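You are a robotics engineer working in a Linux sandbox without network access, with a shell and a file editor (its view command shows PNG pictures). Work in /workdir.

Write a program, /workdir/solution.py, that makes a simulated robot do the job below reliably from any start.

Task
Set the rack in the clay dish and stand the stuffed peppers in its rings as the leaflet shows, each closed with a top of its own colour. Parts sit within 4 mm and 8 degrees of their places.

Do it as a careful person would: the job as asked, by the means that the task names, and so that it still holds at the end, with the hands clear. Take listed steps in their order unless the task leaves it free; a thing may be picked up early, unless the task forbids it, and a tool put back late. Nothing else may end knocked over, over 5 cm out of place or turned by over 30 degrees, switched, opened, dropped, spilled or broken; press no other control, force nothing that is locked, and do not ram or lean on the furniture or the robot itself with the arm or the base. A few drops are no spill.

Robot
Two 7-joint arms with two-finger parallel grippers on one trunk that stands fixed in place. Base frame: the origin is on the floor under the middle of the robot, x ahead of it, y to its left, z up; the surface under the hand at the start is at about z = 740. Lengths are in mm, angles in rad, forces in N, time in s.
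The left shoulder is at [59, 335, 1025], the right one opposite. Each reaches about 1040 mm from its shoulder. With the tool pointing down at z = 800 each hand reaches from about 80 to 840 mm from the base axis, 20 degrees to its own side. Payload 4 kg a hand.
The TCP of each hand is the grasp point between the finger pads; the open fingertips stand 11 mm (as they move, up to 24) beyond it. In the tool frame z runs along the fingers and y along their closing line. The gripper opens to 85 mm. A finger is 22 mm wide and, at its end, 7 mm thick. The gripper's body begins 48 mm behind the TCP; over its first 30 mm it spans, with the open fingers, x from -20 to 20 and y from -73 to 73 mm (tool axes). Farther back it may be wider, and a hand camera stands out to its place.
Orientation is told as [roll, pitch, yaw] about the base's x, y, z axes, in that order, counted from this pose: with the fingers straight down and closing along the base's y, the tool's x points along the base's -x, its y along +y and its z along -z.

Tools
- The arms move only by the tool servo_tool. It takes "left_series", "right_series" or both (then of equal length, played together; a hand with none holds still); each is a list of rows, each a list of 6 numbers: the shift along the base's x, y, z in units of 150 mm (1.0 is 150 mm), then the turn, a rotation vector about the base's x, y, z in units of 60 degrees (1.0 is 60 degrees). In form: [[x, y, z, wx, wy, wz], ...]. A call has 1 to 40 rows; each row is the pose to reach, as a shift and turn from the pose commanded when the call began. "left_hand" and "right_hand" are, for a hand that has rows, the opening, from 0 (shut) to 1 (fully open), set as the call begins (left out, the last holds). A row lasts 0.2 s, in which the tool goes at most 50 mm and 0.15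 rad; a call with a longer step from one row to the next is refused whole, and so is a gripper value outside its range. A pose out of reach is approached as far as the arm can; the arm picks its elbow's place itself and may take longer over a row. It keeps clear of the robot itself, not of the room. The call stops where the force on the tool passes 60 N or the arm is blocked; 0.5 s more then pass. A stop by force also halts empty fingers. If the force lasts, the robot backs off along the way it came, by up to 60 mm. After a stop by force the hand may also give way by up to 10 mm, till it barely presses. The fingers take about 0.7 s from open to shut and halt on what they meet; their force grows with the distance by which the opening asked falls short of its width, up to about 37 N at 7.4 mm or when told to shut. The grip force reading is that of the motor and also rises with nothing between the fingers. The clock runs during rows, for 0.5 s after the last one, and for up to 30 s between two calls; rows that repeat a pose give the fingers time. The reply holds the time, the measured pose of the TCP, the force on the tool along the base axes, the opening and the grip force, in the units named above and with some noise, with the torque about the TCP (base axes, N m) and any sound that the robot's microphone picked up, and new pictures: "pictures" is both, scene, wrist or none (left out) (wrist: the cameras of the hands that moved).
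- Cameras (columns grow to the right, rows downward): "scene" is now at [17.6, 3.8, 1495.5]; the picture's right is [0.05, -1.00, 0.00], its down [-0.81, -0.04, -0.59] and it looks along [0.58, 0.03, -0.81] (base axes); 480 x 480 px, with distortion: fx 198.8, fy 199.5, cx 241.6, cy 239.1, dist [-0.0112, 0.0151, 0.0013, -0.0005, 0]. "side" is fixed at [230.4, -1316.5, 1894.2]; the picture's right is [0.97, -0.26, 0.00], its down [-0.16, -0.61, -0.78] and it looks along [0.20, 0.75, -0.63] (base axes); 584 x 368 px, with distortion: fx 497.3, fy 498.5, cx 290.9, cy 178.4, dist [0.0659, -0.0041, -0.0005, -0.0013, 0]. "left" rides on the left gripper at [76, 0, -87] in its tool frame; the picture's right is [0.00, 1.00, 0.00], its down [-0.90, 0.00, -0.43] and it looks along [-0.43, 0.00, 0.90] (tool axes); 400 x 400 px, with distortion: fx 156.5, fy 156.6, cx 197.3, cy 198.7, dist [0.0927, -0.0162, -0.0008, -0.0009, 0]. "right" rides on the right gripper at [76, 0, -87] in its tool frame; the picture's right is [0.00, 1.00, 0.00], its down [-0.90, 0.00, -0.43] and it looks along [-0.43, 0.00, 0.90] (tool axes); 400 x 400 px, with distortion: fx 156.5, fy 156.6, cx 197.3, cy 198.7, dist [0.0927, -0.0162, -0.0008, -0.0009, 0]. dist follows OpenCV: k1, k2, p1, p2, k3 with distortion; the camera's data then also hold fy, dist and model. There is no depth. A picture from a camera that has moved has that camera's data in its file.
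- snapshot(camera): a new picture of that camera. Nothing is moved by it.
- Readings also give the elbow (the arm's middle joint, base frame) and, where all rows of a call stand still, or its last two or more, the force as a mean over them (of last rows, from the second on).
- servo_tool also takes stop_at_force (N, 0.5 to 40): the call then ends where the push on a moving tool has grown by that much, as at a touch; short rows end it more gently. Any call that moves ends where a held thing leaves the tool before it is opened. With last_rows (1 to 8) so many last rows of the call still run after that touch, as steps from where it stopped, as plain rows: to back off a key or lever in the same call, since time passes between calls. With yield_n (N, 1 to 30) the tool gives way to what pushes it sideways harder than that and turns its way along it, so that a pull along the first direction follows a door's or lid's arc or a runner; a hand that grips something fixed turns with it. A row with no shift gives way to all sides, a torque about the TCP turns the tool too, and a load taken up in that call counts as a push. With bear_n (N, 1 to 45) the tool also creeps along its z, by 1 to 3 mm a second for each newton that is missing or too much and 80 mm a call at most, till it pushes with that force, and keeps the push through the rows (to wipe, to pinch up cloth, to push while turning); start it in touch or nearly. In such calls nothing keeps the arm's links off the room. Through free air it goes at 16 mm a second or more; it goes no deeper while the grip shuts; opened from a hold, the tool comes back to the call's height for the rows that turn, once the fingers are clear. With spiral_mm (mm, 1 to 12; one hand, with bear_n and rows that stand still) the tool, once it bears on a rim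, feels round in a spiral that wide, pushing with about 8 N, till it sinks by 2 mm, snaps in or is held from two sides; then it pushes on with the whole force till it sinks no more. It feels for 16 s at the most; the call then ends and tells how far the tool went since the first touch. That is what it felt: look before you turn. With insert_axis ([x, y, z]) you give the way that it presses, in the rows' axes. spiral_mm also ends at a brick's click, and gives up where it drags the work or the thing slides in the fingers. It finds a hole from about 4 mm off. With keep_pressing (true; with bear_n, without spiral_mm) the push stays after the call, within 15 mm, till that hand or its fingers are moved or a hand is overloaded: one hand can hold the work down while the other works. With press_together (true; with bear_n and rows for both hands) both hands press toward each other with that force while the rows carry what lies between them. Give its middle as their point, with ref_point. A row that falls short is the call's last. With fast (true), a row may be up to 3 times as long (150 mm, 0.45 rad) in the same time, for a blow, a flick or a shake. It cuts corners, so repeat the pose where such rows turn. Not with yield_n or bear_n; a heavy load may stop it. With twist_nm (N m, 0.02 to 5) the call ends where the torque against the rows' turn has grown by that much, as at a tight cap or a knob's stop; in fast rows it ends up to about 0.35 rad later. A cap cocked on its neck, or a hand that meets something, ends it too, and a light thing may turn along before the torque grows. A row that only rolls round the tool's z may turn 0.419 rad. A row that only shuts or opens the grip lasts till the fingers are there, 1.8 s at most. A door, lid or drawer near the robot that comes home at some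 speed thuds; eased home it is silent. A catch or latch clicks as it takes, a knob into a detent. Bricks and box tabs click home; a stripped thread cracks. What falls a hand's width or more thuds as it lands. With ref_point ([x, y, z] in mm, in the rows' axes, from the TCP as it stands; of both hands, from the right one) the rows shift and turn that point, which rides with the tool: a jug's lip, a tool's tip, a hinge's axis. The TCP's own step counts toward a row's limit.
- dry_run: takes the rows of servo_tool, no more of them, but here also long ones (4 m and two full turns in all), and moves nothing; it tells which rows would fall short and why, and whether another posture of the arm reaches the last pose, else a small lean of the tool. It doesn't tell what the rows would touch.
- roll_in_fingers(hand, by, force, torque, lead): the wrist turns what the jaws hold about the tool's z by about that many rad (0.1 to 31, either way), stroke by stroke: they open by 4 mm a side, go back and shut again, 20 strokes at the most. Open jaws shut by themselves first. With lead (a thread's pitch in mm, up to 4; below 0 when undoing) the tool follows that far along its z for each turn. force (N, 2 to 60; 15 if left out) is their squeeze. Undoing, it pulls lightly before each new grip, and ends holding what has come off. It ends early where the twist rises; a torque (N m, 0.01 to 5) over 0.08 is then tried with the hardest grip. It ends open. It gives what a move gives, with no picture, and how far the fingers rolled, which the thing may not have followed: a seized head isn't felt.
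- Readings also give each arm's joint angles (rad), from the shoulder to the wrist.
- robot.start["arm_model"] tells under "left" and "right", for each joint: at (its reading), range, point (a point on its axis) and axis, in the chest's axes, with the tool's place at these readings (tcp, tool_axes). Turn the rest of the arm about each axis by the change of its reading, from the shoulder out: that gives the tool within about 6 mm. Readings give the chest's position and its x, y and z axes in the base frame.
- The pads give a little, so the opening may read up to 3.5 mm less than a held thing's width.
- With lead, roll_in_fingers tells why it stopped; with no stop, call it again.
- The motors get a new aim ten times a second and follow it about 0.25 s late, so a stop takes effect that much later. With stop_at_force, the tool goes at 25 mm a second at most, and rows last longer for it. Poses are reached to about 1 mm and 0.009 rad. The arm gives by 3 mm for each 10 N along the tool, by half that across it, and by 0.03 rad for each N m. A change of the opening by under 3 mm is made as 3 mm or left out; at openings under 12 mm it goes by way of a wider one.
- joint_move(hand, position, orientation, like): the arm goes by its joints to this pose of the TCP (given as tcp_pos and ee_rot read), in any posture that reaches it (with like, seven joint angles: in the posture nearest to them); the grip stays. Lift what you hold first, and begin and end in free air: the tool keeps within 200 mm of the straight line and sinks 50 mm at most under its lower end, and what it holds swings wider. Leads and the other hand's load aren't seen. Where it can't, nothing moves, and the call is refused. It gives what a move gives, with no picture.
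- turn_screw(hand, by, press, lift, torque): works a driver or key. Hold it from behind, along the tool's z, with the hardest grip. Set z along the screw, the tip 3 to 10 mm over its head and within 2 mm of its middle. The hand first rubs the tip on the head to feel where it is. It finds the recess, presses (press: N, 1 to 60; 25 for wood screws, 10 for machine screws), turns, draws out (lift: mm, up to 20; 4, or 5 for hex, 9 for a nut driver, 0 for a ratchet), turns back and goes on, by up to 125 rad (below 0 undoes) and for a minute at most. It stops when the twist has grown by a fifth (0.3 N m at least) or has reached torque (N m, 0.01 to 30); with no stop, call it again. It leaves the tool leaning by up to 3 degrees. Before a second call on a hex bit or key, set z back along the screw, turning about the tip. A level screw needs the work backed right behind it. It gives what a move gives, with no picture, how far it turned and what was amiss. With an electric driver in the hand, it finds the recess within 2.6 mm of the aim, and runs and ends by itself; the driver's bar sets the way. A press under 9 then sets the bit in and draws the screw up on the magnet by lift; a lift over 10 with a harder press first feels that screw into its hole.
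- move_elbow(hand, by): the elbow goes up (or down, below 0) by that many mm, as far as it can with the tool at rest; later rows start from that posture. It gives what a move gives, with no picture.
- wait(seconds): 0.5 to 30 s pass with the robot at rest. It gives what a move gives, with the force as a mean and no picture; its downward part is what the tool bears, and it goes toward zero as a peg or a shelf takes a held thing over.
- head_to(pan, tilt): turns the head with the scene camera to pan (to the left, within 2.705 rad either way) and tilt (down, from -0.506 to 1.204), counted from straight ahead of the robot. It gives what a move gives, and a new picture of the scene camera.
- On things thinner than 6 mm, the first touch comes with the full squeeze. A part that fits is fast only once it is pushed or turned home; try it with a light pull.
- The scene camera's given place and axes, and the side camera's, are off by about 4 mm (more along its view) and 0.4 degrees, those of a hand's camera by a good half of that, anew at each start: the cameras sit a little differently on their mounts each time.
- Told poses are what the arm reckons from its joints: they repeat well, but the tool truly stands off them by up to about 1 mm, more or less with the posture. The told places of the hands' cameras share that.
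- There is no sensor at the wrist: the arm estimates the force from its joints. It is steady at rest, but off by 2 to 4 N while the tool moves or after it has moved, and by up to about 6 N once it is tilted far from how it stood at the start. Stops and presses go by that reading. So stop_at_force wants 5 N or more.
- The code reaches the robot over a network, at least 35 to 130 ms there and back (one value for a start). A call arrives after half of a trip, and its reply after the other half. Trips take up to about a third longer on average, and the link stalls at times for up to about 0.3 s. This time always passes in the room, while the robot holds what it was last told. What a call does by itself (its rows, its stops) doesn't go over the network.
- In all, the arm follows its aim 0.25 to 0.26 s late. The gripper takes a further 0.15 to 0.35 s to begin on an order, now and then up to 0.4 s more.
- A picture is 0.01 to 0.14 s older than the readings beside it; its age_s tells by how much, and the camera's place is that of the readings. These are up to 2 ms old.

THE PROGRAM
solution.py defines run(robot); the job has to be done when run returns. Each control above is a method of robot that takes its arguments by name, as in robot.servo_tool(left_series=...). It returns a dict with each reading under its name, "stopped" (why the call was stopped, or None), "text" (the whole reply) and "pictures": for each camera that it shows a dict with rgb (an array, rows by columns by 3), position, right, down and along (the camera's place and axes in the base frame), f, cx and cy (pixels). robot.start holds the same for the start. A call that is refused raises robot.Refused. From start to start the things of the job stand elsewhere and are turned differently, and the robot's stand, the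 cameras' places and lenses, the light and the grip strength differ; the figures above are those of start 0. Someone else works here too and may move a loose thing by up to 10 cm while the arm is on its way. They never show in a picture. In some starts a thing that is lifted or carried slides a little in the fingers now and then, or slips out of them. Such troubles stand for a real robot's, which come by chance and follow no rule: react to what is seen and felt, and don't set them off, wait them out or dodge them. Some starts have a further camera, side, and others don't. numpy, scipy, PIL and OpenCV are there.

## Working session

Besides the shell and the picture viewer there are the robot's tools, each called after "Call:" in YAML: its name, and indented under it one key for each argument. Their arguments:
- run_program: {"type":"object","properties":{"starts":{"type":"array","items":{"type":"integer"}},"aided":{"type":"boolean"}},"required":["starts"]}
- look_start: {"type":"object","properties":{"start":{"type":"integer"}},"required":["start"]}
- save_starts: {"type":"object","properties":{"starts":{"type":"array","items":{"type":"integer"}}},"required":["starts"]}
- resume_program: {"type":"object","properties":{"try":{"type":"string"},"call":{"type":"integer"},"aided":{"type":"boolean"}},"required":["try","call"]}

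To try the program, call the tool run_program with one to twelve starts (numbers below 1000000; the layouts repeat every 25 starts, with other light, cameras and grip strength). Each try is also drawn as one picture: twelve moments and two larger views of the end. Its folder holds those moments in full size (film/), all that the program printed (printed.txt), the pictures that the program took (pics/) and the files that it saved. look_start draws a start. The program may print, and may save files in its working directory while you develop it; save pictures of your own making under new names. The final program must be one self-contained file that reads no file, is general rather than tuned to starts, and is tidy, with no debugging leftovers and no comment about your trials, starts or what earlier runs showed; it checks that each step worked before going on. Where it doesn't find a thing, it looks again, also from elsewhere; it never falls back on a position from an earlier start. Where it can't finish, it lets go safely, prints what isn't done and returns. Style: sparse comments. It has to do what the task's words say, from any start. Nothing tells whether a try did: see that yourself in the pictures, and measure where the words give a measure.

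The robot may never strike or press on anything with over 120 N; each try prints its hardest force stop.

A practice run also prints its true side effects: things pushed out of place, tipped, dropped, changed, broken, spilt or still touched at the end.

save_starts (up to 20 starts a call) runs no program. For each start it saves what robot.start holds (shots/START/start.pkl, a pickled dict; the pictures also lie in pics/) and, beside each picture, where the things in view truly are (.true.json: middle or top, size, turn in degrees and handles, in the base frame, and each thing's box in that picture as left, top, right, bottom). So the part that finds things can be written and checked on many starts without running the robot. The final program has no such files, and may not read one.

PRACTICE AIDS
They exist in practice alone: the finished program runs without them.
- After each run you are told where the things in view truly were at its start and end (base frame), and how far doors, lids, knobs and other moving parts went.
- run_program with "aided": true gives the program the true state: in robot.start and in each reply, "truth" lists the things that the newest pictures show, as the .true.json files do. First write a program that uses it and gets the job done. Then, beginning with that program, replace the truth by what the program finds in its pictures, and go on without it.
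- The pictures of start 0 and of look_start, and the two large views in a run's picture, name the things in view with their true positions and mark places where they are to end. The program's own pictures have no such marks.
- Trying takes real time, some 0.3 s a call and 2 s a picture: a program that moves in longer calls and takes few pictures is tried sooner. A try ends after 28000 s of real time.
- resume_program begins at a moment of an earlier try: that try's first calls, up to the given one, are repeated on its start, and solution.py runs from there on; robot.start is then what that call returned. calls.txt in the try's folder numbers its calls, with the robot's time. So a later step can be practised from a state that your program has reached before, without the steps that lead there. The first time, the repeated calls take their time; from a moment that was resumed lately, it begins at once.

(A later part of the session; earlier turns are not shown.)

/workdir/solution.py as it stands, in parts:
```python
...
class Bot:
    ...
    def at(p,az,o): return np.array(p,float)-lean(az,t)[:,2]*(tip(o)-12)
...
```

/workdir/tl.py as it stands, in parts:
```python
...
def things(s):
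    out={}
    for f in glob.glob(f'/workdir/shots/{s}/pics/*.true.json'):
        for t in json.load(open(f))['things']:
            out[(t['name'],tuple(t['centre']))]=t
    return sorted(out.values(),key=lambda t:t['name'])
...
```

```bash
cd /workdir; df -h . | tail -1; mkdir -p src; cat > src/a_head.py <<'E'
"""Sets the wire rack in the clay dish, stands the stuffed peppers in its rings and closes them with their tops.

Lengths are in mm, angles in rad. A pose is a 4 x 4 matrix in the base frame.
"""
import itertools

import cv2
import numpy as np
from scipy.ndimage import map_coordinates
from scipy.optimize import least_squares
from scipy.spatial.transform import Rotation

UP = np.array([0., 0., 1.])
FLIP = np.diag([1., -1., -1., 1.])
TABLE, BOARD = 740., 752.

# The leaflet's pattern: colour and bearing of the ring from the rack's handles (None: the middle ring).
PATTERN = [('yellow', None), ('red', 0), ('red', 180), ('green', 60), ('green', 120), ('green', 240), ('green', 300)]


# ---------------------------------------------------------------- geometry

def pose(at=(0, 0, 0), turn=(0, 0, 0)):
    T = np.eye(4)
    T[:3, :3] = cv2.Rodrigues(np.array(turn, float))[0]
    T[:3, 3] = at
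    return T


def yawed(angle):
    return pose(turn=(0, 0, angle))


def pitched(angle):
    return pose(turn=(0, angle, 0))


def raised(T, height):
    return pose((0, 0, height)) @ T


def apply(T, points):
    return np.asarray(points, float) @ T[:3, :3].T + T[:3, 3]


def inv(T):
    return np.linalg.inv(T)


def norm(v):
    return np.linalg.norm(v, axis=-1)


def unit(v):
    return v / (norm(v)[..., None] + 1e-12)


def wrap(angle):
    return (angle + np.pi) % (2 * np.pi) - np.pi


def heading(v):
    return np.arctan2(v[1], v[0])


def tilt(T):
    return np.arccos(np.clip(T[2, 2], -1, 1))


def axis_pose(at, axis):
    """The pose with its z along the axis and its y level."""
    return pose(at) @ yawed(heading(axis)) @ pitched(np.arccos(np.clip(axis[2], -1, 1)))


def circle(radius, z, count, at=(0, 0)):
    a = np.arange(count) * 2 * np.pi / count
    return np.stack([at[0] + radius * np.cos(a), at[1] + radius * np.sin(a), np.full(count, float(z))], 1)


def line(a, b, step):
    a, b = np.array(a, float), np.array(b, float)
    return np.linspace(a, b, int(norm(b - a) / step) + 2)


def rounded_box(half_x, half_y, radius, z, step):
    """Points round a rectangle with rounded corners, anticlockwise."""
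    arcs = []
    for k, (sx, sy) in enumerate([(1, 1), (-1, 1), (-1, -1), (1, -1)]):
        a = (k + np.linspace(0, 1, 6)) * np.pi / 2
        arcs.append(np.stack([sx * (half_x - radius) + radius * np.cos(a),
                              sy * (half_y - radius) + radius * np.sin(a), np.full(6, float(z))], 1))
    return np.vstack([part for k in range(4) for part in (arcs[k], line(arcs[k][-1], arcs[(k + 1) % 4][0], step)[1:-1])])

E
cat > src/b_shapes.py <<'E'

# ---------------------------------------------------------------- shapes, each with its origin in the middle of its foot

def lathe(profile, count=36):
    return np.vstack([circle(radius, z, count) for radius, z in profile])


PEPPER = [(15.5, 0), (18.3, 4), (19.8, 12), (21, 21), (22.8, 35), (23.8, 45), (23.7, 51), (22.6, 56.5), (20.5, 60)]
DISC = [(19.6, 6), (20.3, 7.3), (18.5, 10.5), (15.5, 13), (9, 15)]
PLUG = [(14.5, 0), (15.5, 5)]
STEM = [(4.7, 20), (4.3, 28), (4.3, 33.5), (3, 35)]
TOP_SEAT = 54.
DISH_FLOOR = 7.
RING_HEIGHT, RING_PITCH, RING_RADIUS = 21., 69., 25.3


def ring_place(bearing):
    if bearing is None:
        return np.zeros(3)
    return RING_PITCH * np.array([np.cos(np.radians(bearing)), np.sin(np.radians(bearing)), 0])


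def rack_hull():
    parts = [circle(RING_RADIUS, RING_HEIGHT, 30, ring_place(bearing)) for _, bearing in PATTERN]
    parts.append(rounded_box(108, 95.7, 20, RING_HEIGHT, 6))
    for sx, sy in itertools.product((-1, 1), repeat=2):
        parts.append(line((75 * sx, 96 * sy, 0), (75 * sx, 96 * sy, RING_HEIGHT), 7))
        parts.append(line((109 * sx, 30 * sy, RING_HEIGHT), (109 * sx, 30 * sy, 69), 5))
    for sx, (dx, dz, _) in itertools.product((-1, 1), circle(7.5, 0, 8)):
        parts.append(line((109 * sx + dx, -27, 69 + dz), (109 * sx + dx, 27, 69 + dz), 6))
    return np.vstack(parts)


def dish_hull():
    parts = [rounded_box(118 - inset, 106 - inset, 20, z, 6) for inset in (0, 6) for z in (0, 14, 28, 40)]
    return np.vstack(parts + [line((x, -33, 40), (x, 33, 40), 6) for x in (-132, -125, 125, 132)])


HULLS = {'pepper': lathe(PEPPER + [(14, 58)], 24), 'top': lathe(PLUG + DISC + STEM, 16), 'rack': rack_hull(), 'dish': dish_hull()}
MIDDLES = {'pepper': 32., 'top': 10., 'rack': RING_HEIGHT, 'dish': 30.}


class Thing:
    def __init__(self, kind, colour, T):
        self.kind, self.colour, self.T = kind, colour, T

    def __str__(self):
        return f'{self.colour} {self.kind}'

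    @property
    def middle(self):
        return apply(self.T, (0, 0, MIDDLES[self.kind]))

    @property
    def hull(self):
        return apply(self.T, HULLS[self.kind])

E
cat > src/d_arm.py <<'E'

# ---------------------------------------------------------------- arms

WRIST, UPPER_ARM, FOREARM = 309.4, 420.8, 314.4


def fingertip(opening):
    """How far the fingertips stand beyond the TCP."""
    return np.sqrt(57.15 ** 2 - (opening / 2 - 5.4) ** 2) - 32.4


def hand_boxes(opening):
    """The hand as boxes in the tool frame, mirrored in y: rows of low and high x, y and z."""
    t, h = fingertip(opening), opening / 2
    return np.array([[-10, 10, h, h + 6.5, t - 38, t], [-8, 8, h, h + 14, t - 38, t - 7],
                     [-15, 15, h, h + 26, t - 50, t - 37], [-18, 18, h / 2, min(h + 44, 77), t - 66, t - 46],
                     [-20, 20, 0, 60 + h * .4, -95, -48], [-57, 45, 0, 45, -320, -84],
                     [62, 101, 0, 23, -120, -84]]).reshape(-1, 3, 2)


def hand_corners(opening):
    corners = np.array([c for box in hand_boxes(opening) for c in itertools.product(*box)])
    return np.vstack([corners, corners * (1, -1, 1)])


def hand_gap(T, opening, points):
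    """The least distance from the hand at pose T to the points."""
    local = apply(inv(T), points)
    local[:, 1] = abs(local[:, 1])
    boxes = hand_boxes(opening)
    outside = np.maximum(boxes[None, :, :, 0] - local[:, None], local[:, None] - boxes[None, :, :, 1]).clip(0)
    return np.sqrt((outside ** 2).sum(2).min(initial=1e4))


def hand_pose(at, azimuth, lean):
    """Fingers down and leaning towards the azimuth, with the camera on that side."""
    return pose(at) @ yawed(azimuth) @ pitched(-lean) @ FLIP


def swing_and_twist(T):
    down = T[:3, 2]
    swing = unit(np.cross(-UP, down)) * np.arccos(np.clip(-down[2], -1, 1))
    return swing, heading((pose(turn=-swing) @ T)[:3, 0])


class Arm:
    def __init__(self, robot, name):
        self.robot, self.name = robot, name
        self.side = 1 if name == 'left' else -1
        model = robot.start['arm_model'][name]
        self.shoulder = np.array(model['point'][1]) + robot.start['chest position']
        self.read(robot.start)
        self.aim = self.T
        roll = robot.start[name + '_joint angles'][6] * np.sign(np.dot(model['axis'][6], UP))
        self.twist = self.twist_near(self.T, roll)
        self.asked = 85.

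    def read(self, reply):
        self.reply = reply
        self.T = pose(reply[self.name + '_tcp_pos'], Rotation.from_euler('xyz', reply[self.name + '_ee_rot']).as_rotvec())
        self.T = self.T @ np.diag([-1., 1., -1., 1.])
        self.opening = reply[self.name + '_opening']
        self.squeeze = reply[self.name + '_finger_force']

    def twist_near(self, T, roll=0.):
        """The hand's turn about the upright, counted so that the last joint stays near that roll."""
        straight = heading(T[:3, 3] - self.shoulder) + roll
        return straight + wrap(swing_and_twist(T)[1] - straight)

    def strain(self, T):
        """How awkward a pose is for the arm; infinite if out of reach."""
        arm = T[:3, 3] - WRIST * T[:3, 2] - self.shoulder
        length = norm(arm)
        if not 275 < length < 722 or arm[0] < 60:
            return np.inf
        along = (UPPER_ARM ** 2 - FOREARM ** 2 + length ** 2) / (2 * length)
        elbow = unit(arm) * along + unit(UP - unit(arm) * unit(arm)[2]) * np.sqrt(UPPER_ARM ** 2 - along ** 2)
        bend = np.arccos(np.clip(unit(arm - elbow) @ T[:3, 2], -1, 1))
        roll = abs(wrap(swing_and_twist(T)[1] - heading(arm)))
        if bend > 1.95 or roll > 2.5:
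            return np.inf
        return .3 * roll ** 2 + (max(length - 670, 0) / 40) ** 2 + (max(330 - length, 0) / 40) ** 2 + (max(.45 - bend, 0) / .2) ** 2

    def path(self, goals, step):
        poses, start, twist = [], self.aim, self.twist
        for goal in goals:
            swings = swing_and_twist(start)[0], swing_and_twist(goal)[0]
            turn = self.twist_near(goal) - twist
            shift = goal[:3, 3] - start[:3, 3]
            count = int(max(norm(shift) / step, np.hypot(norm(swings[1] - swings[0]), turn) / .125)) + 1
            for k in np.arange(1, count + 1) / count:
                poses.append(pose(start[:3, 3] + k * shift, swings[0] + k * (swings[1] - swings[0])) @ yawed(twist + k * turn) @ FLIP)
            start, twist = goal, twist + turn
        return poses

    def rows(self, poses):
        return [[float(v) for v in (*(T[:3, 3] - self.aim[:3, 3]) / 150,
                                    *Rotation.from_matrix(T[:3, :3] @ self.aim[:3, :3].T).as_rotvec() / (np.pi / 3))] for T in poses]

    def reaches(self, *goals):
        rows = self.rows(self.path(goals, 150)[:-1][::3][:39] + [goals[-1]])
        try:
            return 'fall short' not in self.robot.dry_run(**{self.name + '_series': rows})['text']
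        except self.robot.Refused:
            return True

    def go(self, *goals, step=45., grip=None, rest=0, **options):
        """Moves through the goals and tells whether the hand got there."""
        poses = self.path(goals or [self.aim], step)
        poses += poses[-1:] * rest
        if grip is not None:
            self.asked = float(np.clip(grip, 0, 85))
            options[self.name + '_hand'] = self.asked / 85
        pictures = options.pop('pictures', 'none')
        while poses:
            part, poses = poses[:22], poses[22:]
            self.read(self.robot.servo_tool(**{self.name + '_series': self.rows(part)}, **options,
                                            pictures='none' if poses else pictures))
            arrived = not self.reply['stopped'] and norm(self.T[:3, 3] - part[-1][:3, 3]) < 4
            self.aim = part[-1] if arrived else self.T
            self.twist += wrap(swing_and_twist(self.aim)[1] - self.twist)
            if not arrived:
                return False
        return True

E
cat > src/p1.py <<'E'

import pickle
_f=open('log.txt','w');LOG=[]
def log(*a): _f.write(' '.join(str(np.round(x,2)) if isinstance(x,(np.ndarray,float)) else str(x) for x in a)+'\n');_f.flush()
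GRIPS={'pepper':dict(h=47,over=12,width=47.5,wide=66,free=58),'top':dict(h=28,over=7.5,width=9.6,wide=36,free=25)}
def grasp(kind,lean):
    g=GRIPS[kind]
    return hand_pose((0,0,g['h']),0,lean)@pose((0,0,g['over']-fingertip(g['width'])))
class Job:
    def __init__(s,robot):
        s.robot=robot;s.arms=[Arm(robot,'left'),Arm(robot,'right')];s.truth={}
        s.note('start',robot.start,None)
    def note(s,tag,reply,thing):
        d={k:v for k,v in reply.items() if k not in('text','pictures')}
        d['pictures']={n:{**c,'rgb':cv2.imencode('.png',c['rgb'])[1]} for n,c in reply.get('pictures',{}).items()}
        d['tag']=tag;d['thing']=thing and (thing.kind,thing.colour,thing.T.copy());LOG.append(d)
        s.tr=reply.get('truth',[])
    def tpose(s,t,kind):
        c=np.array(t['centre']);return pose(c-UP*t['size'][2]/2,UP*np.radians(t['yaw']))
    def name(s,th): return {'pepper':f'stuffed {th.colour} pepper','top':f'{th.colour} pepper top','rack':'pepper rack','dish':'clay dish'}[th.kind]
    def upd(s,th):
        c=[t for t in s.tr if t['name']==s.name(th) and not any(o is not th and s.name(o)==t['name'] and norm(s.tpose(t,0)[:3,3]-o.T[:3,3])<12 for o in s.things)]
        if not c: log('   unseen',th);return 1e3
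        t=min(c,key=lambda t:norm(s.tpose(t,0)[:3,3]-th.T[:3,3]));T=s.tpose(t,0);d=T[:3,3]-th.T[:3,3]
        if norm(d)>2.5 or t['tilt']>3: log('   !!',LOG[-1]['tag'],th,'off',d,'tilt',t['tilt'],'at',t['centre'])
        th.T=T;th.tilt=t['tilt'];return norm(d)
    def go(s,arm,*g,tag=None,thing=None,**kw):
        t0=arm.reply['t']
        ok=arm.go(*g,pictures='wrist' if tag else 'none',**kw)
        e=arm.T[:3,3]-(g[-1] if g else arm.aim)[:3,3]
        log(arm.name[0],tag,'t',arm.reply['t'],'err',e,'op',arm.opening,arm.squeeze,'F',arm.reply[arm.name+'_wrist_force'],arm.reply['stopped'] or '','' if ok else 'NOT THERE '+arm.reply['text'][-200:].replace('\n','|')*(not arm.reply['stopped']))
        if tag: s.note(tag,arm.reply,thing)
        return ok
    def park(s,arm): s.go(arm,hand_pose((430,480*arm.side,1000),.3*arm.side,.1))
    def cloud(s,but,near):
        P=np.vstack([t.hull for t in s.things if t not in but]);return P[norm((P-near)[:,:2])<170]
    def cost(s,arm,T,op,P,rise):
        c=max(arm.strain(T),arm.strain(raised(T,rise)))
        if not np.isfinite(c): return c
        gap=min(hand_gap(raised(T,h),op,P) for h in(0,18))
        return c+(np.inf if gap<1.5 else (max(9-gap,0)/3)**2)
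    def plan(s,th,target):
        g=GRIPS[th.kind];P1=s.cloud([th],th.middle);P2=s.cloud([th],target[:3,3]);out=[]
        for arm in s.arms:
            for lean in(.5,.35,.2,0,.65,.8):
                G=grasp(th.kind,lean);A=np.arange(-12,12)*np.pi/12
                pk=min(((s.cost(arm,th.T@yawed(a)@G,g['wide'],P1,100),a) for a in A))
                pl=min(((s.cost(arm,target@yawed(a)@G,g['free'],P2,70),a) for a in A))
                out.append((pk[0]+pl[0]+4*(lean-.48)**2,arm.side,lean,pk[1],pl[1],arm))
        return min(out)
    def plan_rack(s):
        out=[];r,d=s.rack,s.dish;P1=s.cloud([r],r.middle);P2=s.cloud([r],d.middle)
        hull=r.hull[HULLS['rack'][:,2]>26]
        for arm,b,side,lean,k in itertools.product(s.arms,range(0,360,60),(-1,1),(0,.15,.3,.4),(0,1)):
            G=hand_pose(ring_place(b)/2+UP*RING_HEIGHT,np.radians(b)+side*np.pi/2,lean)@pose((0,0,9-fingertip(26.4)))
            tg=raised(d.T,DISH_FLOOR)@yawed(k*np.pi)
            c=s.cost(arm,r.T@G,50,np.vstack([P1,hull]),70)+s.cost(arm,tg@G,50,P2,60)+6*lean**2
            out.append((c,len(out),arm,G,k))
        return min(out)
    def survey(s):
        s.things=[];seen={}
        def add():
            for t in s.tr: seen[(t['name'],tuple(t['centre']))]=t
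        add()
        for arm in s.arms:
            s.go(arm,hand_pose((450,260*arm.side,1000),0,.1),tag='survey');add()
            s.go(arm,hand_pose((640,200*arm.side,1000),0,.45),tag='survey');add()
            s.go(arm,hand_pose((620,400*arm.side,1000),0,.45),tag='survey');add()
            s.park(arm)
        r=s.robot.snapshot(camera='scene');s.note('scene',r,None);add()
        for t in seen.values():
            w=t['name'].split()
            kc=('pepper',w[1]) if w[0]=='stuffed' else ('top',w[0]) if w[-1]=='top' else ('rack','wire') if w[-1]=='rack' else ('dish','clay') if w[-1]=='dish' else None
            if kc:
                th=Thing(*kc,s.tpose(t,0));th.tilt=t['tilt'];s.things.append(th)
                if kc[0] in('rack','dish'): setattr(s,kc[0],th)
        log(len(s.things),'things')
    def held(s,arm,th,G):
        th.T=arm.T@inv(G);d=s.upd(th)
        return d
    def do_rack(s):
        r,d=s.rack,s.dish
        c,_,arm,G,k=s.plan_rack();log('RACK',c,arm.name)
        if not np.isfinite(c): return False
        s.go(arm,hand_pose(d.middle+(-100,0,170),0,.45),tag='dish',thing=d);s.upd(d)
        s.go(arm,hand_pose(r.middle+(-110,0,150),0,.45),tag='look1',thing=r);s.upd(r)
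        c,_,arm,G,k=s.plan_rack()
        s.go(arm,raised(r.T@G,75),tag='look2',thing=r,grip=50)
        if s.upd(r)>5: return None
        s.go(arm,raised(r.T@G,20),r.T@G,step=20,tag='pre',thing=r)
        if s.upd(r)>5: s.go(arm,raised(arm.aim,100));return None
        s.go(arm,grip=0,rest=5)
        s.go(arm,raised(arm.aim,60),step=20,tag='lift',thing=r)
        if s.held(arm,r,G)>25: s.go(arm,raised(arm.aim,60),grip=50,tag='lost',thing=r);s.upd(r);return None
        tg=lambda:raised(d.T,DISH_FLOOR)@yawed(k*np.pi)
        s.go(arm,raised(tg()@G,50),step=30,tag='aim',thing=r);s.upd(d)
        if s.held(arm,r,G)>25: s.go(arm,raised(arm.aim,60),grip=50,tag='lost',thing=r);s.upd(r);return None
        s.go(arm,raised(tg()@G,40),tag='over',thing=r);s.held(arm,r,G)
        s.go(arm,raised(tg()@G,-2),step=4,stop_at_force=6,tag='down',thing=r);s.held(arm,r,G)
        s.go(arm,grip=50,rest=4)
        s.go(arm,raised(arm.aim,100),step=25,tag='after',thing=r);r.T=tg();s.upd(r)
        s.park(arm);return True
    def carry(s,th,target):
        c,_,lean,a1,a2,arm=s.plan(th,target());g=GRIPS[th.kind];log('CARRY',th,th.T[:3,3],c,arm.name,lean,a1,a2)
        if not np.isfinite(c): return False
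        if s.busy not in(None,arm): s.park(s.busy)
        s.busy=arm
        G=grasp(th.kind,lean);pick=th.T@yawed(a1)@G
        side=pose(pick[:3,1]*45-unit(pick[:3,0]*(1,1,0))*45)
        s.go(arm,side@raised(pick,130),tag='look1',thing=th,grip=g['wide'])
        if s.upd(th)>15: return None
        s.go(arm,raised(pick,65),tag='look2',thing=th)
        if s.upd(th)>3 and th.tilt<12: return None
        if th.tilt>=12: s.go(arm,raised(pick,130));return False
        pick=th.T@yawed(a1)@G
        s.go(arm,pick,step=22,tag='pre',thing=th)
        if s.upd(th)>5: s.go(arm,raised(arm.aim,100));return None
        if th.kind=='top': s.go(arm,grip=16,rest=3);s.go(arm,grip=7,rest=4)
        else: s.go(arm,grip=43,rest=5)
        def lost():
            if s.held(arm,th,G)>25 :
                s.go(arm,pose((-50,0,30))@arm.aim,grip=g['wide'],tag='lost',thing=th);s.upd(th);return True
        s.go(arm,raised(pick,(850 if th.kind=='pepper' else 860)-th.T[2,3]),step=30,tag='lift',thing=th)
        if lost(): return None
        place=lambda:target()@yawed(a2)@G
        up=(850 if th.kind=='pepper' else 860)-target()[2,3]
        s.go(arm,pose(-unit(place()[:3,0]*(1,1,0))*75)@raised(place(),up),tag='aim',thing=th)
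        if lost(): return None
        for o in s.placed: s.upd(o)
        s.go(arm,raised(place(),up),raised(place(),35 if th.kind=='pepper' else 20),step=25,tag='over',thing=th)
        if lost(): return None
        s.go(arm,raised(place(),-1.5),step=4,stop_at_force=5);th.T=target()
        s.go(arm,grip=g['free'],rest=3)
        s.go(arm,raised(arm.aim,100 if th.kind=='pepper' else 70),step=30,tag='after',thing=th);s.upd(th)
        s.placed.append(th);return True
    def run(s):
        s.survey();s.busy=None
        for _ in range(3):
            ok=s.do_rack()
            if ok is not None: break
        if not ok: return
        s.placed=[s.rack,s.dish];seats=[]
        for kind in('pepper','top'):
            for k,(col,b) in enumerate(PATTERN):
                if kind=='top' and seats[k] is None: continue
                tg=(lambda:s.rack.T@pose(ring_place(b))) if kind=='pepper' else (lambda:raised(seats[k].T,TOP_SEAT))
                c=[t for t in s.things if t.kind==kind and t.colour==col and t not in s.placed and not hasattr(t,'skip')]
                th=min(c,key=lambda t:norm(t.middle-tg()[:3,3]))
                for _ in range(4):
                    ok=s.carry(th,tg)
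                    if ok is not None: break
                if not ok: th.skip=1;log('   !! SKIP',th)
                if kind=='pepper': seats.append(th if ok else None)
        s.go(s.busy,hand_pose(s.dish.middle+(-100,0,170),0,.45),tag='final')
        s.park(s.busy)
def run(robot):
    try: Job(robot).run()
    finally: pickle.dump(LOG,open('log.pkl','wb'))
E
cat src/a_head.py src/b_shapes.py src/d_arm.py src/p1.py > solution.py; python -c "import solution"; rm -f log.txt
```

```text
/dev/vda        252G  1.7G   80G   3% /
```

Call:
run_program:
  starts: [0]
  aided: true

```text
start 0: the program ran to its end; ended at 355 s after 175 calls; force stops 0; side effects: none; picture: runs/011_start0/film.png
truly, at the start (base frame, mm): clay dish middle [650.0, 75.0, 772.0], turned -90.0 degrees; pepper rack middle [733.0, 363.0, 790.0], turned -90.0 degrees; stuffed yellow pepper middle [643.0, -210.0, 782.0], turned -90.0 degrees; yellow pepper top middle [487.0, 380.0, 757.0], turned 39.0 degrees; stuffed red pepper middle [643.0, -125.0, 782.0], turned -53.0 degrees; red pepper top middle [556.0, -391.0, 757.0], turned -173.0 degrees; stuffed red pepper middle [809.0, -326.0, 782.0], turned -112.0 degrees; red pepper top middle [475.0, 190.0, 757.0], turned 27.0 degrees; stuffed green pepper middle [725.0, -125.0, 782.0], turned 21.0 degrees; green pepper top middle [486.0, 106.0, 757.0], turned 126.0 degrees; stuffed green pepper middle [643.0, -295.0, 782.0], turned 58.0 degrees; green pepper top middle [521.0, -223.0, 769.0], turned -163.0 degrees; stuffed green pepper middle [725.0, -210.0, 782.0], turned 95.0 degrees; green pepper top middle [571.0, 284.0, 769.0], turned -55.0 degrees; stuffed green pepper middle [727.0, -315.0, 782.0], turned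 -114.0 degrees; green pepper top middle [805.0, -101.0, 769.0], turned 118.0 degrees
truly, at the end (base frame, mm): clay dish middle [650.0, 75.0, 772.0], turned -90.0 degrees; pepper rack middle [649.0, 75.0, 797.0], turned -89.0 degrees; stuffed yellow pepper middle [650.0, 75.0, 789.0], turned -90.0 degrees; yellow pepper top middle [651.0, 74.0, 830.0], turned 15.0 degrees; stuffed red pepper middle [650.0, 5.0, 789.0], turned -74.0 degrees; red pepper top middle [648.0, 143.0, 830.0], turned -164.0 degrees; stuffed red pepper middle [648.0, 143.0, 789.0], turned -44.0 degrees; red pepper top middle [651.0, 5.0, 830.0], turned 1.0 degrees; stuffed green pepper middle [710.0, 41.0, 789.0], turned 16.0 degrees; green pepper top middle [590.0, 107.0, 830.0], turned 151.0 degrees; stuffed green pepper middle [589.0, 108.0, 789.0], turned 46.0 degrees; green pepper top middle [590.0, 39.0, 830.0], turned -148.0 degrees; stuffed green pepper middle [709.0, 109.0, 789.0], turned 121.0 degrees; green pepper top middle [709.0, 109.0, 830.0], turned -73.0 degrees; stuffed green pepper middle [590.0, 39.0, 789.0], turned -88.0 degrees; green pepper top middle [710.0, 40.0, 830.0], turned 136.0 degrees
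```

```bash
cd /workdir; head -60 runs/011_start0/log.txt | cut -c1-150; grep -c . runs/011_start0/log.txt; grep -E '!!|NOT|CARRY' runs/011_start0/log.txt | cut -c1-160; cat runs/011_start0/printed.txt; du -sh runs/011_start0
```

```text
l survey t 6.4 err [0.5 0.  0.3] op 85.2 0.0 F [-0.7, -1.6, -0.8]  
l survey t 8.1 err [ 0.2  0.2 -0.1] op 85.2 0.3 F [-1.2, -0.2, -2.6]  
l survey t 9.7 err [-0.6 -0.4  0.4] op 85.2 0.1 F [-0.5, -2.8, -1.7]  
l None t 11.4 err [-0.9  0.1  0.4] op 85.2 0.1 F [-1.3, -1.0, -0.5]  
r survey t 17.8 err [-0.1  0.4  0.2] op 85.2 0.0 F [0.4, -0.7, 0.2]  
r survey t 20.2 err [-0.8 -1.3 -0.1] op 85.2 0.0 F [0.6, -0.3, 0.0]  
r survey t 22.5 err [0.1 1.1 0.2] op 85.2 0.1 F [1.3, -1.5, -0.4]  
r None t 24.8 err [ 0.7  0.  -0.7] op 85.2 0.1 F [1.1, 1.0, 0.7]  
16 things
RACK 0.44 left
l dish t 28.4 err [0.5 0.7 0.3] op 85.2 0.1 F [-0.9, 0.7, -0.8]  
l look1 t 31.1 err [-0.2 -0.9  0.5] op 85.2 0.1 F [-1.8, -0.8, -1.2]  
l look2 t 34.6 err [0.68 0.55 1.18] op 50.4 0.1 F [-1.2, -1.1, 0.1]  
l pre t 36.2 err [0.18 0.45 0.98] op 50.4 0.1 F [-1.5, -1.4, -0.7]  
l None t 38.5 err [-0.12  0.65  0.78] op 26.4 37.0 F [-2.1, -0.7, -0.9]  
l lift t 39.9 err [-0.42  0.65  0.58] op 26.4 37.0 F [-1.8, 0.3, -3.5]  
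l aim t 42.6 err [-0.32  0.05 -0.02] op 26.4 36.3 F [0.6, -0.3, -1.9]  
l over t 44.2 err [ 0.38  0.25 -0.02] op 26.4 36.9 F [-1.8, 0.5, -2.1]  
l down t 47.0 err [ 0.18 -0.15  2.18] op 26.4 37.2 F [-3.0, 0.8, 4.0]  
l None t 49.8 err [ 0.18 -0.15  2.18] op 50.4 0.0 F [-1.7, 0.2, 0.7]  
l after t 51.3 err [ 0.18  0.35 -0.02] op 50.4 0.2 F [0.6, -0.1, -0.2]  
l None t 54.9 err [-0.2 -0.1 -0.4] op 50.4 0.0 F [-1.2, -0.3, 0.6]  
CARRY yellow pepper [ 643. -210.  752.] 0.13 right 0.35 2.09 2.09
r look1 t 57.9 err [-0.14 -0.36  0.37] op 66.4 0.1 F [2.2, -0.2, -0.2]  
r look2 t 59.0 err [-0.11 -0.03 -0.53] op 66.0 0.0 F [1.7, 0.0, 1.1]  
r pre t 60.2 err [-0.21  0.07 -0.23] op 66.0 0.1 F [2.4, 0.1, 2.0]  
r None t 62.4 err [-0.51 -0.53  0.87] op 46.4 13.3 F [3.2, 0.4, 4.0]  
r lift t 64.5 err [ 0.39  0.47 -0.23] op 46.4 12.9 F [1.9, -1.0, 0.4]  
r aim t 66.3 err [ 0.95  0.15 -0.03] op 46.4 12.7 F [1.7, -0.7, -0.7]  
r over t 68.1 err [-0.14  0.62  0.37] op 46.4 12.5 F [0.6, -0.5, 0.2]  
r None t 70.8 err [0.46 0.02 2.67] op 46.4 13.0 F [2.3, -0.3, 2.6] stopped in row 10 (right hand): the force on the tool changed by as much as was ask
r None t 73.0 err [0. 0. 0.] op 58.8 0.0 F [2.2, -0.1, 2.2]  
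r after t 74.4 err [-0.4 -0.2 -0.3] op 58.8 0.1 F [1.0, -0.1, -1.1]  
CARRY red pepper [ 643. -125.  752.] 0.34 left 0.35 0.0 0.26
r None t 78.2 err [-1.  -0.1  0.1] op 58.8 0.1 F [1.7, -0.4, 1.0]  
l look1 t 81.6 err [ 0.03 -1.32 -0.43] op 66.4 0.1 F [-1.7, -0.7, -0.9]  
l look2 t 83.5 err [0.31 0.14 1.37] op 66.4 0.1 F [-0.8, -1.4, -0.8]  
l pre t 84.8 err [-0.29  0.04  1.07] op 66.4 0.1 F [-0.2, -0.7, -1.2]  
l None t 88.0 err [-0.29  0.34  1.37] op 46.8 13.4 F [-0.5, -0.7, 0.8]  
l lift t 89.3 err [-1.09  0.24 -0.33] op 46.8 12.7 F [-0.8, -0.2, -3.5]  
l aim t 91.1 err [-0.31 -0.11 -0.73] op 46.8 13.2 F [-0.8, 0.0, -3.0]  
l over t 92.8 err [-0.49  0.38 -0.53] op 46.8 12.7 F [-0.9, -0.2, -1.2]  
l None t 95.7 err [-0.29 -0.22  3.37] op 46.8 13.4 F [-0.5, 0.8, 1.5] stopped in row 10 (left hand): the force on the tool changed by as much as was a
l None t 97.3 err [0. 0. 0.] op 58.0 0.0 F [-0.6, 0.6, 1.2]  
l after t 98.7 err [-0.6  0.1  0. ] op 58.0 0.0 F [-0.7, -0.1, -0.8]  
CARRY red pepper [ 809. -326.  752.] 0.2 right 0.5 2.09 2.88
l None t 103.0 err [-0.1 -0.1 -0.3] op 58.0 0.1 F [-0.3, 1.6, 0.0]  
r look1 t 106.0 err [-1.38 -0.63  0.87] op 66.8 0.0 F [1.2, 1.1, -0.9]  
r look2 t 107.3 err [-0.98 -0.15  0.17] op 66.8 0.0 F [-0.3, 0.3, 0.1]  
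r pre t 109.2 err [-0.28  0.15  0.27] op 66.8 0.1 F [2.0, -0.7, 0.1]  
r None t 112.1 err [-0.28 -0.15  0.97] op 46.4 11.6 F [1.8, 0.0, 2.4]  
r lift t 113.6 err [-0.78 -0.05 -0.73] op 46.4 11.8 F [1.2, -0.6, 0.1]  
r aim t 116.4 err [-0.42 -0.19 -0.03] op 46.4 11.9 F [2.2, 0.3, -0.1]  
r over t 118.3 err [-0.37 -0.57 -0.23] op 46.4 11.4 F [1.7, 0.2, 0.0]  
r None t 121.1 err [-0.37  0.63  3.07] op 46.4 11.5 F [0.7, -0.1, 2.5] stopped in row 10 (right hand): the force on the tool changed by as much as was
r None t 122.9 err [0. 0. 0.] op 57.6 0.3 F [0.6, -0.1, 2.3]  
r after t 124.2 err [-1.  -0.8 -0.2] op 57.6 0.0 F [1.1, 0.3, 1.5]  
CARRY green pepper [ 725. -125.  752.] 0.27 right 0.35 0.0 1.83
r look1 t 126.8 err [-0.7  -0.97 -0.03] op 65.6 0.0 F [1.0, 1.1, -0.3]  
r look2 t 128.8 err [-0.19 -1.21  0.87] op 66.0 0.1 F [1.7, -1.1, -0.1]  
188
CARRY yellow pepper [ 643. -210.  752.] 0.13 right 0.35 2.09 2.09
r None t 70.8 err [0.46 0.02 2.67] op 46.4 13.0 F [2.3, -0.3, 2.6] stopped in row 10 (right hand): the force on the tool changed by as much as was asked; the co
CARRY red pepper [ 643. -125.  752.] 0.34 left 0.35 0.0 0.26
l None t 95.7 err [-0.29 -0.22  3.37] op 46.8 13.4 F [-0.5, 0.8, 1.5] stopped in row 10 (left hand): the force on the tool changed by as much as was asked; the 
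CARRY red pepper [ 809. -326.  752.] 0.2 right 0.5 2.09 2.88
r None t 121.1 err [-0.37  0.63  3.07] op 46.4 11.5 F [0.7, -0.1, 2.5] stopped in row 10 (right hand): the force on the tool changed by as much as was asked; th
CARRY green pepper [ 725. -125.  752.] 0.27 right 0.35 0.0 1.83
CARRY green pepper [ 725. -210.  752.] 2.01 right 0.35 -1.57 2.09
r None t 159.9 err [ 0.01 -0.62  2.27] op 46.4 13.2 F [0.0, -2.2, 2.4] stopped in row 10 (right hand): the force on the tool changed by as much as was asked; th
CARRY green pepper [ 643. -295.  752.] 0.22 right 0.35 -0.52 1.83
r None t 181.6 err [0.25 0.67 1.17] op 46.4 11.3 F [1.6, 0.0, 2.5] stopped in row 10 (right hand): the force on the tool changed by as much as was asked; the co
CARRY green pepper [ 727. -315.  752.] 0.43 right 0.35 2.09 2.09
r None t 202.6 err [-0.6   0.05  2.47] op 46.4 10.9 F [-0.2, -0.3, 1.7] stopped in row 10 (right hand): the force on the tool changed by as much as was asked; t
CARRY yellow top [487.  380.  739.5] 0.26 right 0.5 0.26 2.09
CARRY red top [475.  190.  739.5] 0.07 right 0.35 0.52 1.83
CARRY red top [ 556.  -391.   739.5] 0.33 right 0.5 -2.62 1.57
CARRY green top [ 805.  -101.   751.5] 0.0 right 0.5 -1.83 0.26
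CARRY green top [571.  284.  751.5] 0.0 right 0.5 1.83 -1.57
CARRY green top [486.  106.  739.5] 0.16 right 0.35 -1.83 0.0
CARRY green top [ 521.  -223.   751.5] 0.07 left 0.35 2.09 1.05
61M	runs/011_start0
```

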